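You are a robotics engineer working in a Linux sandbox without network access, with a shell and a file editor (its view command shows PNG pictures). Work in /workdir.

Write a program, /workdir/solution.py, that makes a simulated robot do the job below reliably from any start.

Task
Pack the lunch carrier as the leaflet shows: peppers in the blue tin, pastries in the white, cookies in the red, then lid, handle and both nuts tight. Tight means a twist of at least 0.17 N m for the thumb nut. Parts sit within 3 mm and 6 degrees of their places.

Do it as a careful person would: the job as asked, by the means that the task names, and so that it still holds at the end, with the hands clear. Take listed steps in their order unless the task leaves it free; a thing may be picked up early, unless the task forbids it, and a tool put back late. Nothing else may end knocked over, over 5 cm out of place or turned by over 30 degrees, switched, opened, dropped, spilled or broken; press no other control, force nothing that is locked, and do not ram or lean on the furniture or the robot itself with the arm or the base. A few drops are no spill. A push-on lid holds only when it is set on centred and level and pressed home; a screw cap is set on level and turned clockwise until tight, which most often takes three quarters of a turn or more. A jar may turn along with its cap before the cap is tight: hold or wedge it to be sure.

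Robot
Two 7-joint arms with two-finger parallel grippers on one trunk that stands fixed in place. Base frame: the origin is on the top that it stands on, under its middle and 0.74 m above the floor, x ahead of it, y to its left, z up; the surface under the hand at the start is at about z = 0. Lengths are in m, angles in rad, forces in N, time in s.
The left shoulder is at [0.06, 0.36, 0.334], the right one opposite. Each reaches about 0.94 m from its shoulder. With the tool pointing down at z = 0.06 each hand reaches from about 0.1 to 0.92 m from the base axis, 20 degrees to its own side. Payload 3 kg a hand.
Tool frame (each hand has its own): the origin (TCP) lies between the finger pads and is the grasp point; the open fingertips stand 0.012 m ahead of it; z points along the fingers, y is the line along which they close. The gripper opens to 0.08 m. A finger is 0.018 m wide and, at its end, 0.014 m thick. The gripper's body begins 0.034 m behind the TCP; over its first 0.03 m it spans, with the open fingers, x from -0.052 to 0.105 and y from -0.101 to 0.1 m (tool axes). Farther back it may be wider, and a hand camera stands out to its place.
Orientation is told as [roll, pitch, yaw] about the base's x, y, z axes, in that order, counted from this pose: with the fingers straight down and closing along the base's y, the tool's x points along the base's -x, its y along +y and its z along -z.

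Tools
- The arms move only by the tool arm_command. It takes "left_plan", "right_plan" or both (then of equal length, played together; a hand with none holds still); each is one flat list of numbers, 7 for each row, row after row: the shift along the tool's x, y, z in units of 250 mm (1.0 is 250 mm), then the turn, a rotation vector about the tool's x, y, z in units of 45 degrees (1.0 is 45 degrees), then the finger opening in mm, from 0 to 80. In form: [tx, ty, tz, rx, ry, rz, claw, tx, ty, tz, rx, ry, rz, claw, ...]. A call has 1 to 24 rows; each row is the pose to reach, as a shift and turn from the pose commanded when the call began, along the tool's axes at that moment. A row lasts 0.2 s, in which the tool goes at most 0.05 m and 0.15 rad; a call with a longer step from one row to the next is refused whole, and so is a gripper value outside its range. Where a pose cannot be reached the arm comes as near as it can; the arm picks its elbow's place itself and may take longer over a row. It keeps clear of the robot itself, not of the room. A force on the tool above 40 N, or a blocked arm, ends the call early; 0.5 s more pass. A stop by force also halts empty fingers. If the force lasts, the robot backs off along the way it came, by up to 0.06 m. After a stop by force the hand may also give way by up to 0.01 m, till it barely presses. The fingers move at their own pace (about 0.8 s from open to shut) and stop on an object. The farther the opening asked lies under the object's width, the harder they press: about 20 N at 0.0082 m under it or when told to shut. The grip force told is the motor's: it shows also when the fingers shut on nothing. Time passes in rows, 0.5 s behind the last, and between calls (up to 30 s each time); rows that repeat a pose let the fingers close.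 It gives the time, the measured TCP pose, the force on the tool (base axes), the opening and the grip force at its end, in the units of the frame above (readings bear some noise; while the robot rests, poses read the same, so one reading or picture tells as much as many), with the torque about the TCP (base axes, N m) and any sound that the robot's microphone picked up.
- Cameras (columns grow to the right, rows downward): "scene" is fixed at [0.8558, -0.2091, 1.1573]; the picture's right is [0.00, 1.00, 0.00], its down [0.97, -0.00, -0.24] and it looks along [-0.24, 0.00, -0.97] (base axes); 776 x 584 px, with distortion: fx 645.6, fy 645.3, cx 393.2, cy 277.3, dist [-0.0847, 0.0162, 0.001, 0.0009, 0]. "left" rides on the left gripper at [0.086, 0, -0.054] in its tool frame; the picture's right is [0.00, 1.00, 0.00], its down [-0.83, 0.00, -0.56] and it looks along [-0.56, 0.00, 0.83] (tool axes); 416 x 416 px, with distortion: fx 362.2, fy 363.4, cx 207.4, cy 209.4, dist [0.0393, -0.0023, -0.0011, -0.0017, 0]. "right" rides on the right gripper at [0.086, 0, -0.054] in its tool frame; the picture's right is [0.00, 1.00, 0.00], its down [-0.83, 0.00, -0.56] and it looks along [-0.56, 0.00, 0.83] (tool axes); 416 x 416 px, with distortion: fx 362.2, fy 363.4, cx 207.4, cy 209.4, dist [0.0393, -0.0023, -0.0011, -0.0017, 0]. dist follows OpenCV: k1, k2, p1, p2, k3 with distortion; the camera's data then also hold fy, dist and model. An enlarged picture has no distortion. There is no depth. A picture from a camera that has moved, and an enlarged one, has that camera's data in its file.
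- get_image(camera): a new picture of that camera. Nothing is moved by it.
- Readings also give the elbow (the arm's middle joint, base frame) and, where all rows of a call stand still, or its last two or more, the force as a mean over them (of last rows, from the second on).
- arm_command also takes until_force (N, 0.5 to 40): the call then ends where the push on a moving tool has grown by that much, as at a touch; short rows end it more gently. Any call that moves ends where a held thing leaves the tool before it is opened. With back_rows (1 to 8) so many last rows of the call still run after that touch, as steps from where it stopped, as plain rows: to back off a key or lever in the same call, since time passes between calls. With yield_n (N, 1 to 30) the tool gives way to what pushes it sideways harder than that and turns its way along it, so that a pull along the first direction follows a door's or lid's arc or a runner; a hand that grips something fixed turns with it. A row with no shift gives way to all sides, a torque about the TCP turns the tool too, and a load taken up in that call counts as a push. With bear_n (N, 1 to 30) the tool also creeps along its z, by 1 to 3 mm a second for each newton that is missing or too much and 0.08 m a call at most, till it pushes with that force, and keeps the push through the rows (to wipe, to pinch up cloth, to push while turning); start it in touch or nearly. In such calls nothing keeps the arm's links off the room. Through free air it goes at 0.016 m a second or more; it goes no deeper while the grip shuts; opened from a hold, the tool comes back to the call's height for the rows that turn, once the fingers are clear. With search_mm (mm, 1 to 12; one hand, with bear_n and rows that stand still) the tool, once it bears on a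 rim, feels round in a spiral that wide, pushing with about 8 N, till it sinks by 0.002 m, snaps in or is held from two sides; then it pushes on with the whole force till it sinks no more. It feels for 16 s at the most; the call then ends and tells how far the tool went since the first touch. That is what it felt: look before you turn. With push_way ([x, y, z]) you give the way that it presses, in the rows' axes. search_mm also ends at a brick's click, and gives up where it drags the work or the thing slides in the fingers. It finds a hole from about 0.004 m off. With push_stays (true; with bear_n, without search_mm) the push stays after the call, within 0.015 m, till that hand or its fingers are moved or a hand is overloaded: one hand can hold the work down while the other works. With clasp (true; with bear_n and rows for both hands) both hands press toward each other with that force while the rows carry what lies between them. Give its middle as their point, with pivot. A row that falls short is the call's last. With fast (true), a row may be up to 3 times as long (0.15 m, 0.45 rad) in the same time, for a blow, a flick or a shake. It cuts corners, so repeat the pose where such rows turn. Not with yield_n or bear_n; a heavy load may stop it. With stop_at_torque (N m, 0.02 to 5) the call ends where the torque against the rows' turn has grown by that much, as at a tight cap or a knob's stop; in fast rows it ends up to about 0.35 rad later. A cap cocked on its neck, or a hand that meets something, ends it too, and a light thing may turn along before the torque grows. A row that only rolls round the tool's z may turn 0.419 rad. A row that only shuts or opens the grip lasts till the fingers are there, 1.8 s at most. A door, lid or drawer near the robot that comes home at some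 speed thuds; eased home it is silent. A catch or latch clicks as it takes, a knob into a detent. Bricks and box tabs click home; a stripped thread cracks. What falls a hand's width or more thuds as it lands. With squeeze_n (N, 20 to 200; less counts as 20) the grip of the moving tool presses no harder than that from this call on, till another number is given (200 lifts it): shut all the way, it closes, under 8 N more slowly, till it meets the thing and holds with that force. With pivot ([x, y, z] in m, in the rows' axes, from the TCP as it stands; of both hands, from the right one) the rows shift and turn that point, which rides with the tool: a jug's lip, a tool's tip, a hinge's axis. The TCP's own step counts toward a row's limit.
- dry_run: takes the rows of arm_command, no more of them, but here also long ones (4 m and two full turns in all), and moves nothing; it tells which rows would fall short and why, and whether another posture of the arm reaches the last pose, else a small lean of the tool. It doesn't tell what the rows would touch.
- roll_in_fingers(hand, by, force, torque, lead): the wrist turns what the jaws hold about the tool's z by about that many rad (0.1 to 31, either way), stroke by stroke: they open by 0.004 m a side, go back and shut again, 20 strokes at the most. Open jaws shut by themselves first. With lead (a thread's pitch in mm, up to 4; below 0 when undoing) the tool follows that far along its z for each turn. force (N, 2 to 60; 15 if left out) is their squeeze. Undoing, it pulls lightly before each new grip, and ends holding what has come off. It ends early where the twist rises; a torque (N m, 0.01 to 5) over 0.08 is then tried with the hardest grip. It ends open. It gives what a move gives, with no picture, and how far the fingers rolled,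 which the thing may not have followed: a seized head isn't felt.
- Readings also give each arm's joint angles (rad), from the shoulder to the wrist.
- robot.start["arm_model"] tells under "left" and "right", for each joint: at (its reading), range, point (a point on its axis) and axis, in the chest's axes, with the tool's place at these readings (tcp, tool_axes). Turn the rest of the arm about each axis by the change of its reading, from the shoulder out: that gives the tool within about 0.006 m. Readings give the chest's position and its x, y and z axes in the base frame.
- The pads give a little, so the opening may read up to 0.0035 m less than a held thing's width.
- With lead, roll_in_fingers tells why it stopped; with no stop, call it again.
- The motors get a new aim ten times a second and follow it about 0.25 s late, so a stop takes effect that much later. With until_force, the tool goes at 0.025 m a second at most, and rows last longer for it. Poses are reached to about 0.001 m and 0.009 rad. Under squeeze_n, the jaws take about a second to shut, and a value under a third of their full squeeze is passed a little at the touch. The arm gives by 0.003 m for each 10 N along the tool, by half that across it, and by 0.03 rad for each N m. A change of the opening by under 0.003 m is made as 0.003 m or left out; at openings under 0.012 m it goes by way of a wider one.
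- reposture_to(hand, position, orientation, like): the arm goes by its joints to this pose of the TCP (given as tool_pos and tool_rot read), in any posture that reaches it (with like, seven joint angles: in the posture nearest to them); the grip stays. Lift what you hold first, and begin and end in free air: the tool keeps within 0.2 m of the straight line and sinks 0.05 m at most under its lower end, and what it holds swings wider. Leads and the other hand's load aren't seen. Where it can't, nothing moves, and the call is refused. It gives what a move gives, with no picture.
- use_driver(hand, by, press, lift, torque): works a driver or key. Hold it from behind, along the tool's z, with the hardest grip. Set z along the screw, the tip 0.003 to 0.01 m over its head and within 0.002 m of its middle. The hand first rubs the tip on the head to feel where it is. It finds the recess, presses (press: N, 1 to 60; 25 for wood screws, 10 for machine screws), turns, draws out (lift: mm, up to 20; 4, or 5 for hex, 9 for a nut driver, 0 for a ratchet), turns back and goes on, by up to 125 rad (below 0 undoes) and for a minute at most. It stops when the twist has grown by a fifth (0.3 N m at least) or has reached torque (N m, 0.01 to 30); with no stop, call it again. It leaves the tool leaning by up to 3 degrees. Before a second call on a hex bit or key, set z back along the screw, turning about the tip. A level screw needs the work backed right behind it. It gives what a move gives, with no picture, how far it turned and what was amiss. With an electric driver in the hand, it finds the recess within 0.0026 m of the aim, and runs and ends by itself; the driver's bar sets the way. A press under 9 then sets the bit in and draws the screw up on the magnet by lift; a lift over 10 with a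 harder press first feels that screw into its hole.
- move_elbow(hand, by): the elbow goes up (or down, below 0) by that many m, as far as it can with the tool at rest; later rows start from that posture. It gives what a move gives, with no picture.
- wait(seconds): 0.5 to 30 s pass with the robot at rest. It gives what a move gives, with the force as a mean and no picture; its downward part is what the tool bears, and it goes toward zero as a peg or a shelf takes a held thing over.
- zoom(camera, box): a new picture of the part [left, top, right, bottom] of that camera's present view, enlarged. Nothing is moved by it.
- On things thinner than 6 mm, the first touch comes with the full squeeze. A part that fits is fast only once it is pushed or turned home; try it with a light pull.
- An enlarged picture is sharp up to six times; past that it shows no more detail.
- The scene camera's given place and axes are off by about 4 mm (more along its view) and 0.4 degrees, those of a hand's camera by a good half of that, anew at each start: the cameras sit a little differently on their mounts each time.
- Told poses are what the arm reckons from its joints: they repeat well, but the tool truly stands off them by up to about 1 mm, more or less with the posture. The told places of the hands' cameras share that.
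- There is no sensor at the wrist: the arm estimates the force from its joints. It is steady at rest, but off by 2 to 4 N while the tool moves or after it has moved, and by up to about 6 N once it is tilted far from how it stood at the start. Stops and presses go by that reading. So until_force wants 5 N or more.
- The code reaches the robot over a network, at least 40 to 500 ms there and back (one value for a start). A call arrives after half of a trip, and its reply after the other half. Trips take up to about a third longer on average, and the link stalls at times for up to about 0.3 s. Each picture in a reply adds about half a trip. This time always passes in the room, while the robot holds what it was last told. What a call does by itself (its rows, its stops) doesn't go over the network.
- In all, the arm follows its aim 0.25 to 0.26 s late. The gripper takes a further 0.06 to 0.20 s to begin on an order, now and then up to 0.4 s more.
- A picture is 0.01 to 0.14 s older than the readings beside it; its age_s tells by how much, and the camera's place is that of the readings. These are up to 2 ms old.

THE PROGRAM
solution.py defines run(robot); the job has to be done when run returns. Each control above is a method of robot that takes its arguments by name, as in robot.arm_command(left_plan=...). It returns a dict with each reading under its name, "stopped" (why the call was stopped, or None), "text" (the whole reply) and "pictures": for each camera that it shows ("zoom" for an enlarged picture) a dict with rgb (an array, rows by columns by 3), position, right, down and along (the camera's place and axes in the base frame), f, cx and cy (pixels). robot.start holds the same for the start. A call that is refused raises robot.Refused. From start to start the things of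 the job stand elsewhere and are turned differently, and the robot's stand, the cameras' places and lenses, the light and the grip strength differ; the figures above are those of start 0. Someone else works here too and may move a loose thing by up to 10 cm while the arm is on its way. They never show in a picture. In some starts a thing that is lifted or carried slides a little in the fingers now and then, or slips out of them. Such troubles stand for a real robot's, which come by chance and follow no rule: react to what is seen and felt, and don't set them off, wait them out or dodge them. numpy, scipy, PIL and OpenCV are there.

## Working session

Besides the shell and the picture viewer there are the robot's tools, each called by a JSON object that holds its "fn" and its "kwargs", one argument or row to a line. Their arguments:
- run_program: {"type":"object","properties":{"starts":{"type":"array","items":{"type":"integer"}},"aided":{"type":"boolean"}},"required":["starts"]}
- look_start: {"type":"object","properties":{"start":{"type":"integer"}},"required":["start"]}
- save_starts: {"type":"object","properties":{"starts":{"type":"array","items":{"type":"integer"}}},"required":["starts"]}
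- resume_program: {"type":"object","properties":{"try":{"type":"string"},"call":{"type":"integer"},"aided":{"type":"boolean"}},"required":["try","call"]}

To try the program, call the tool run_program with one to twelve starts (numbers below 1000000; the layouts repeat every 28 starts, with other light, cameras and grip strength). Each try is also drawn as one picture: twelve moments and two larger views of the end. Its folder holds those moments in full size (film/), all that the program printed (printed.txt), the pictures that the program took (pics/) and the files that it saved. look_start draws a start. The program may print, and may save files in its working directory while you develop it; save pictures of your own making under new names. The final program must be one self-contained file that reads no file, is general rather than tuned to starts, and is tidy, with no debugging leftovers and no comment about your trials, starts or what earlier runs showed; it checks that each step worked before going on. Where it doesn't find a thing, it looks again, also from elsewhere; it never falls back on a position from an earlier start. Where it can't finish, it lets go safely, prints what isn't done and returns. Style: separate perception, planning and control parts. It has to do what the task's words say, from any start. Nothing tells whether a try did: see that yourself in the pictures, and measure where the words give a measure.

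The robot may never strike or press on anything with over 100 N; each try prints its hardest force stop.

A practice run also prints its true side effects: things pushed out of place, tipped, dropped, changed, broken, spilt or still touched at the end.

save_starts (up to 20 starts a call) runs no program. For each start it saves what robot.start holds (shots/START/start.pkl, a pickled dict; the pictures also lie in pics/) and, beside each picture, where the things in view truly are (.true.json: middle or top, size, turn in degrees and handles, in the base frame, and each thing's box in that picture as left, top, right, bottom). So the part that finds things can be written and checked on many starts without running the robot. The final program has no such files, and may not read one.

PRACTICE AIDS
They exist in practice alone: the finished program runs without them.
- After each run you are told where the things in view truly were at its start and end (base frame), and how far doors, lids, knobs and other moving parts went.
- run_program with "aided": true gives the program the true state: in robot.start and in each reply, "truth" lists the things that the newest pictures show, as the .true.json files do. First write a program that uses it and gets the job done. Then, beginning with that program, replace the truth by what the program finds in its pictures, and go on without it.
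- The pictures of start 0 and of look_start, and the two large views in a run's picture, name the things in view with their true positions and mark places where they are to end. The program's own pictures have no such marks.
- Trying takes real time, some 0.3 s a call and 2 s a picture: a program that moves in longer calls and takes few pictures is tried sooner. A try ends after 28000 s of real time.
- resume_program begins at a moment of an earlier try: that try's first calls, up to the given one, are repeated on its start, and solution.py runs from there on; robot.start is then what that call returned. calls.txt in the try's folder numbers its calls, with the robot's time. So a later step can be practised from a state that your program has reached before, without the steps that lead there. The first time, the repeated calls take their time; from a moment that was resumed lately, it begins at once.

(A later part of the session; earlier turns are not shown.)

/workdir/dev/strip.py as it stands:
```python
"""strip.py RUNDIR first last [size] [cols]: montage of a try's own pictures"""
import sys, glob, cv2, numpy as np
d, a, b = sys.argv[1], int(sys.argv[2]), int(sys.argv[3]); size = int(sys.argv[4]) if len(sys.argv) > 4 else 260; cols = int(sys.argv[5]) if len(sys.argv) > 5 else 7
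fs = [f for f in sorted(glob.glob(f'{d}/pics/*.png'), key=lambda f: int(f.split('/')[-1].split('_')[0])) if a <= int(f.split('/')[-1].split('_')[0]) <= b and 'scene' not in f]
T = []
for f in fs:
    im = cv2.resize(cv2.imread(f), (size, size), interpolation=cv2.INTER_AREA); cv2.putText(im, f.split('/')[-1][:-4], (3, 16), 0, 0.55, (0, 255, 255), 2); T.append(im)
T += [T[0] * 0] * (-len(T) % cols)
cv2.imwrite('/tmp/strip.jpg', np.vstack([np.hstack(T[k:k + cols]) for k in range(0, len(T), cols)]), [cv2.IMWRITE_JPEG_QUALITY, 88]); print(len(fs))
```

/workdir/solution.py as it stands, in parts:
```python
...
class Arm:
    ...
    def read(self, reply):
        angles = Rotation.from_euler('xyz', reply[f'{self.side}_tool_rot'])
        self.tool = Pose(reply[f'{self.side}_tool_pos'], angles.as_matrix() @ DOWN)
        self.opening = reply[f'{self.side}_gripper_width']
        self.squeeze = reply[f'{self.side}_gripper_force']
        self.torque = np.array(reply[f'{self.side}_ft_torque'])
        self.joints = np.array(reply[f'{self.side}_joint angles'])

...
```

View /tmp/strip.jpg

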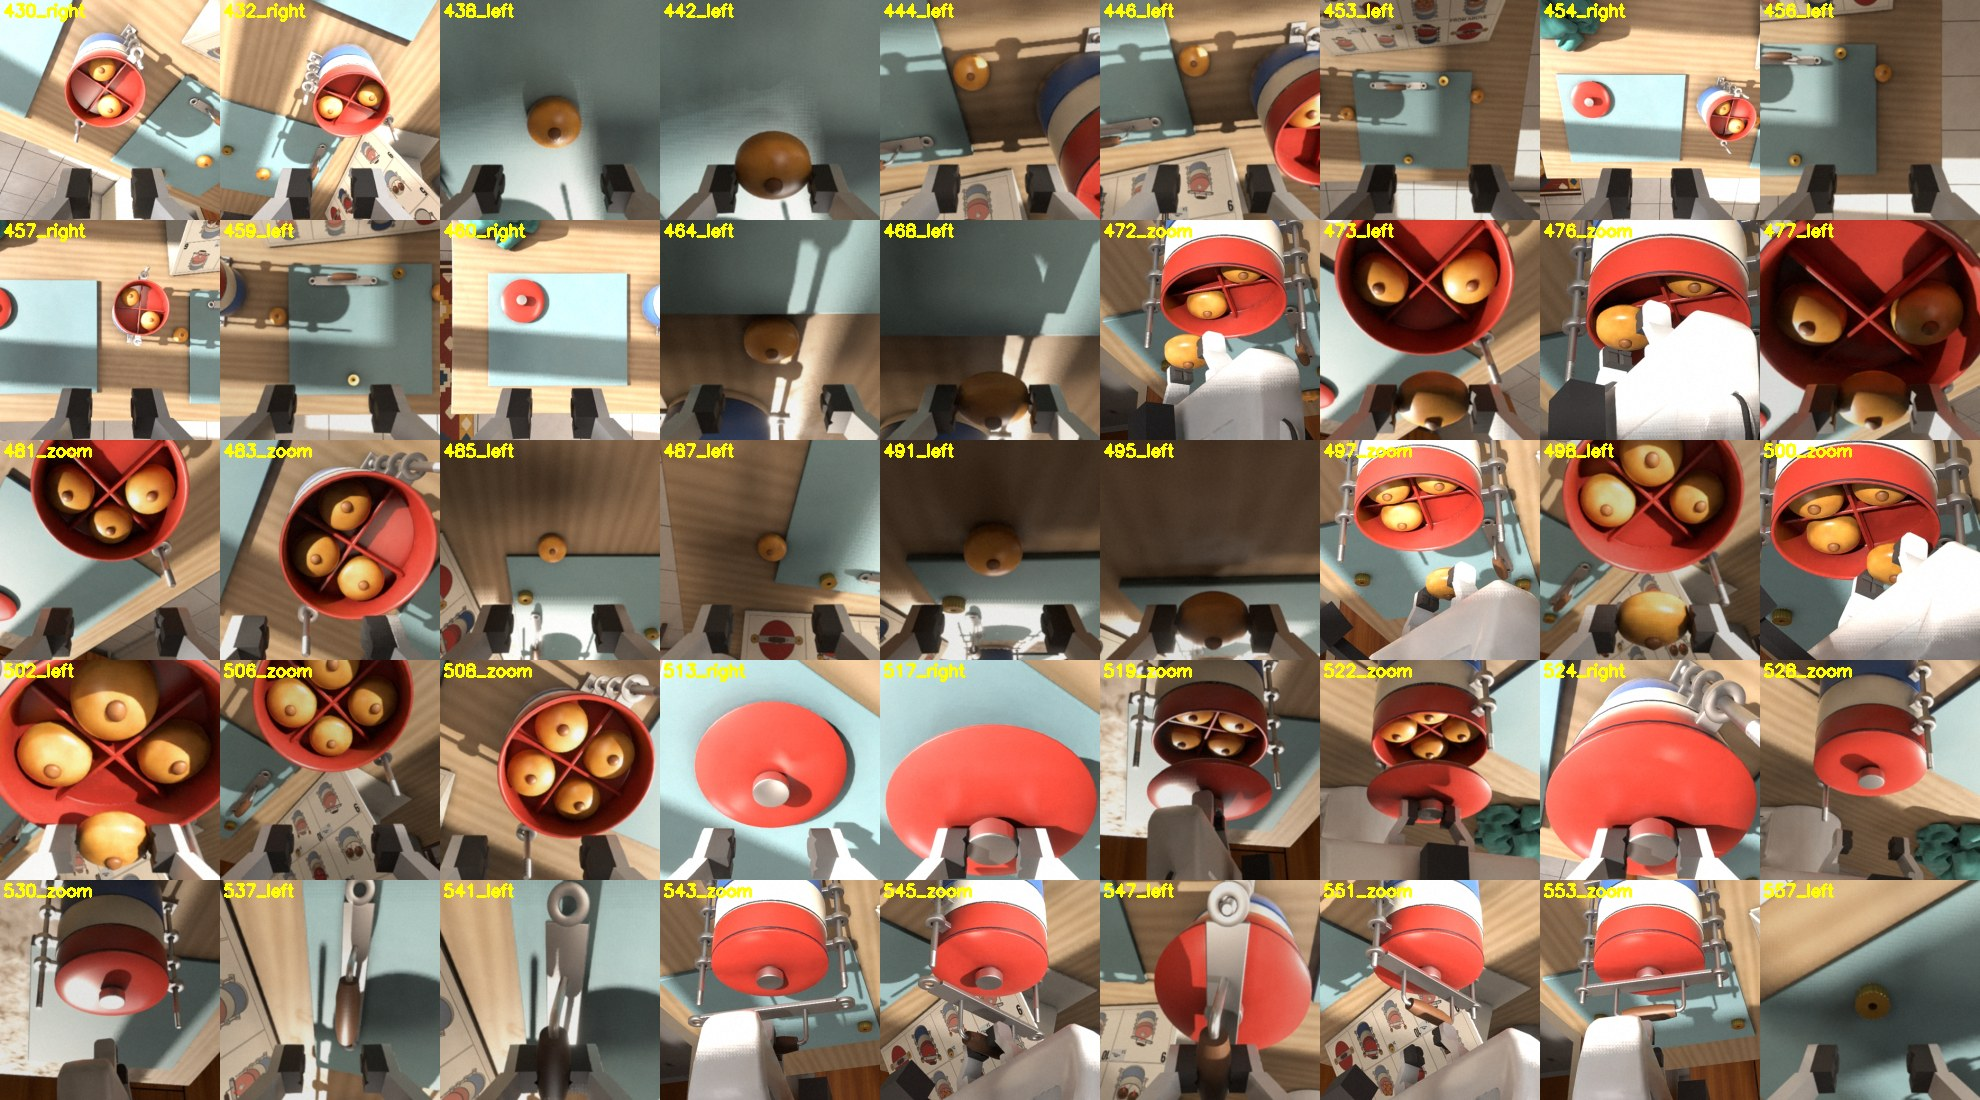

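```bash
cd /workdir; python3 dev/strip.py runs/046_start1001 405 520 220 9; awk '$1>=400 {printf "%s:%.1f:%s ", $1, $2-p, substr($4,1,3)} {p=$2} $1>500 {exit}' runs/046_start1001/calls.txt
```

```text
39
400:2.3:arm 401:0.2:get 402:0.2:get 403:2.8:arm 404:0.2:get 405:0.3:get 406:10.7:arm 407:0.2:get 408:3.2:arm 409:0.2:get 410:18.1:dry 411:0.2:dry 412:1.7:arm 413:1.2:mov 414:1.1:mov 415:0.2:get 416:10.1:dry 417:0.2:dry 418:1.6:arm 419:0.1:get 420:1.1:dry 421:0.2:dry 422:1.1:arm 423:0.2:get 424:1.2:dry 425:0.2:dry 426:5.5:arm 427:1.3:mov 428:0.9:arm 429:0.2:get 430:1.7:arm 431:0.2:get 432:3.2:arm 433:0.2:get 434:16.8:dry 435:0.1:dry 436:2.9:arm 437:0.2:get 438:3.5:arm 439:0.2:get 440:3.2:arm 441:0.2:get 442:20.7:dry 443:0.2:dry 444:2.4:arm 445:0.2:get 446:2.7:arm 447:1.3:arm 448:1.1:arm 449:0.2:get 450:3.7:arm 451:1.6:arm 452:1.4:arm 453:0.9:arm 454:0.4:dry 455:0.3:dry 456:1.7:arm 457:0.2:get 458:2.7:arm 459:1.3:arm 460:1.1:arm 461:0.2:get 462:4.2:arm 463:0.1:get 464:0.4:zoo 465:2.6:arm 466:0.1:zoo 467:3.6:arm 468:0.2:get 469:1.1:arm 470:1.6:arm 471:0.9:arm 472:0.2:zoo 473:2.6:arm 474:0.2:zoo 475:3.0:dry 476:0.2:dry 477:1.0:arm 478:0.3:get 479:0.2:zoo 480:2.8:arm 481:2.7:arm 482:2.4:arm 483:0.2:get 484:2.3:arm 485:0.2:get 486:1.1:arm 487:1.9:arm 488:0.2:get 489:1.1:arm 490:1.7:arm 491:1.7:arm 492:3.0:arm 493:2.4:arm 494:4.1:arm 495:1.8:arm 496:3.6:arm 497:1.9:arm 498:0.2:get 499:1.5:arm 500:0.2:get 501:1.2:arm 
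```

View /tmp/strip.jpg

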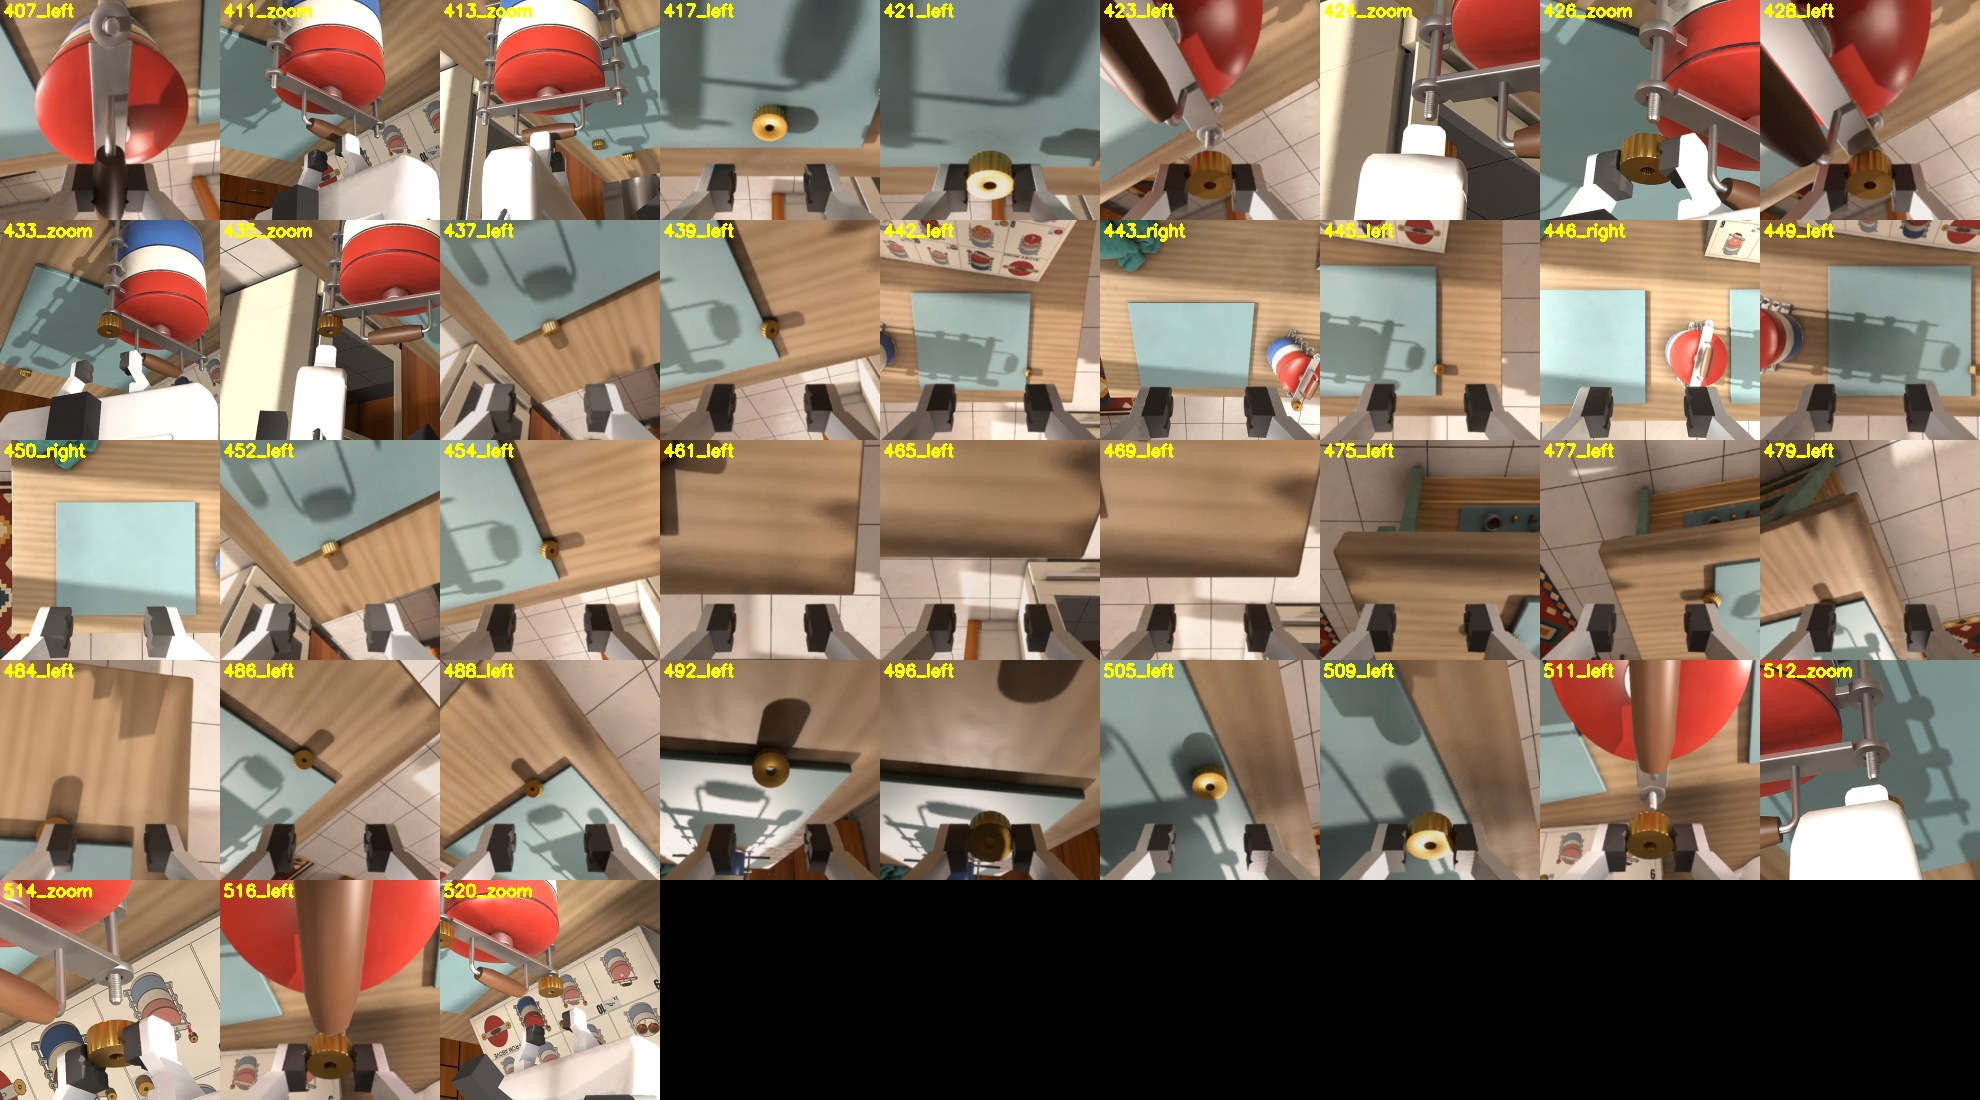

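```bash
cd /workdir && md5sum solution.py && wc -l solution.py && python3 -c "import ast;ast.parse(open('solution.py').read());print('parses')" && grep -nE "open\(|np\.load|pickle|imread|imwrite|\.save\(|truth|start [0-9]+|trial|earlier run" solution.py | head -20; ls; ls -d */ | head -50
```

```text
895097d5167d0cc81678eca547093709  solution.py
2430 solution.py
parses
871:        trial = body.at(Pose(body.centre - rotation @ body.shape.centre, rotation))
872:        return trial.at(trial.pose.raised(rest_height(trial, mats)))
879:    return min((dropped(lean @ upright) for lean in leans), key=lambda trial: trial.centre[2])
dev
pics
runs
shots
solution.py
src
start0
v
dev/
pics/
runs/
shots/
src/
start0/
v/
```

```bash
cd /workdir && grep -niE "\b(wave|layout|practice|debug|aided|todo|xxx|sim|simulat[a-z]*|tuned|observed|showed|earlier)\b" solution.py | head -20; echo ---; grep -nE "^(import|from) " solution.py; echo ---; grep -nE "^# ?[-=]|^# [A-Z]+" solution.py | head -40; echo ---; grep -n "print(" solution.py; echo ---; sed -n 1,30p solution.py; echo ...; tail -40 solution.py; python3 -m pyflakes solution.py 2>&1 | head
```

```text
2385:        """Fill the first free one of some places, unless an earlier attempt turns out to have filled one."""
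---
7:import contextlib
8:import itertools
9:from dataclasses import dataclass, replace
10:from functools import cached_property, lru_cache, partial
12:import cv2
13:import numpy as np
14:from scipy.linalg import block_diag
15:from scipy.spatial import ConvexHull
16:from scipy.spatial.transform import Rotation
---
18:# ======================================================================================================
19:# Geometry
20:# ======================================================================================================
384:# The hand in its tool frame: z along the fingers, y along their travel.
480:# ======================================================================================================
481:# Perception: pictures, and the fitting of known shapes to their edges
482:# ======================================================================================================
702:# ======================================================================================================
703:# Perception: finding the parts on the table
704:# ======================================================================================================
1175:# ======================================================================================================
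1176:# Planning: routes and viewpoints
1177:# ======================================================================================================
1261:# ======================================================================================================
1262:# Planning: the places on the carrier, and grips
1263:# ======================================================================================================
1570:# ======================================================================================================
1571:# Planning: making room at the carrier's foot
1572:# ======================================================================================================
1620:# ======================================================================================================
1621:# Control: routes to arm commands
1622:# ======================================================================================================
1878:# ======================================================================================================
1879:# Control: what the two arms do together, guided by their cameras
1880:# ======================================================================================================
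2161:# ======================================================================================================
2162:# The job
2163:# ======================================================================================================
---
2410:                print(f'While {name}: {trouble}.')
2421:            print(f'While taking the hands away: {trouble}.')
2430:    print('Not done: ' + ', '.join(name for name, _ in steps) + '.' if steps else 'The carrier is packed.')
---
"""Pack the lunch carrier in the order that its leaflet shows.

The file has five parts: geometry (poses and the shapes of the parts and of the hand), perception
(pictures to poses), planning (poses to grips), control (grips to arm commands) and the job itself.
Lengths are in metres and angles in radians; the tables of shapes are written in millimetres.
"""
import contextlib
import itertools
from dataclasses import dataclass, replace
from functools import cached_property, lru_cache, partial

import cv2
import numpy as np
from scipy.linalg import block_diag
from scipy.spatial import ConvexHull
from scipy.spatial.transform import Rotation

# ======================================================================================================
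# Geometry
# ======================================================================================================

MM = 0.001
DEG = np.pi / 180
X, Y, Z = np.eye(3)
DOWN = np.diag([-1.0, 1.0, -1.0])  # the tool's axes with the fingers straight down


def turn(axis, angle=1.0):
    return Rotation.from_rotvec(np.asarray(axis, float) * angle).as_matrix()

...
        """The whole job as named steps. Each is told whether it is being tried again.

        The handle rocks on the lid's knob, so both nuts are run down before either is tightened.
        """
        steps = [(f'packing a {place.kind}', partial(self.pack, places)) for places in leaflet_order() for place in places]
        return steps + [('running the second nut down', lambda again: self.screw(1, tight=False)),
                        ('tightening the first nut', lambda again: self.screw(-1, tight=True)),
                        ('tightening the second nut', lambda again: self.screw(1, tight=True))]

    def persist(self, name, step):
        """Do a step, trying again after mishaps. Returns whether it worked."""
        self.tried = []
        for attempt in range(ATTEMPTS):
            try:
                if attempt or not self.table.carrier:
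                    self.take_stock()
                step(attempt > 0)
                return True
            except self.troubles as trouble:
                print(f'While {name}: {trouble}.')
                if isinstance(trouble, Breakage):
                    break
        return False

    def retire(self):
        """Let go of everything and take both hands away from the table."""
        try:
            self.free_hands()
            self.travel({arm: arm.parking for arm in self.arms})
        except self.troubles as trouble:
            print(f'While taking the hands away: {trouble}.')


def run(robot):
    packer = Packer(robot)
    steps = packer.steps()
    while steps and packer.persist(*steps[0]):
        steps.pop(0)
    packer.retire()
    print('Not done: ' + ', '.join(name for name, _ in steps) + '.' if steps else 'The carrier is packed.')
python3.13: No module named pyflakes
```

```bash
cd /workdir && ls runs | tail -15; for d in runs/046*; do echo "== $d"; ls $d | head -3; done 2>/dev/null | head -30; for f in $(find runs -path '*046*' -name printed.txt | sort); do echo "== $f"; cat $f | tail -12; done
```

```text
045_start23
045_start24
045_start27
046_start1000
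046_start1001
046_start1002
046_start1003
046_start1004
046_start1005
046_start1006
046_start1007
046_start1008
046_start1009
046_start1010
046_start1011
== runs/046_start1000
calls.txt
film
film.png
== runs/046_start1001
calls.txt
film
film.png
== runs/046_start1002
calls.txt
film
film.png
== runs/046_start1003
calls.txt
film
film.png
== runs/046_start1004
calls.txt
film
film.png
== runs/046_start1005
calls.txt
film
film.png
== runs/046_start1006
calls.txt
film
film.png
== runs/046_start1007
calls.txt
== runs/046_start1000/printed.txt
While packing a cookie: the cookie is not in the fingers.
The carrier is packed.
== runs/046_start1001/printed.txt
While packing a nut: there is no room for the hand at the nut.
While tightening the first nut: the nut does not sit in its place.
The carrier is packed.
== runs/046_start1002/printed.txt
While packing a white tin: the white tin is not in the fingers.
While packing a white tin: the white tin is not in the fingers.
While packing a cookie: the cookie is not in the fingers.
While packing a cookie: the cookie is not in the fingers.
While packing a nut: the nut is not in the fingers.
While tightening the first nut: the carrier is not where it was seen.
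The carrier is packed.
== runs/046_start1003/printed.txt
While tightening the first nut: the nut does not sit in its place.
The carrier is packed.
== runs/046_start1004/printed.txt
The carrier is packed.
== runs/046_start1005/printed.txt
While packing a white tin: the white tin does not sit in its place.
The carrier is packed.
== runs/046_start1006/printed.txt
The carrier is packed.
== runs/046_start1007/printed.txt
While packing a cookie: the carrier is not where it was seen.
While packing a cookie: the cookie is not in the fingers.
While packing a cookie: the cookie does not sit in its place.
While packing a cookie: the cookie is not in the fingers.
The carrier is packed.
== runs/046_start1008/printed.txt
The carrier is packed.
== runs/046_start1009/printed.txt
The carrier is packed.
== runs/046_start1010/printed.txt
The carrier is packed.
== runs/046_start1011/printed.txt
The carrier is packed.
```

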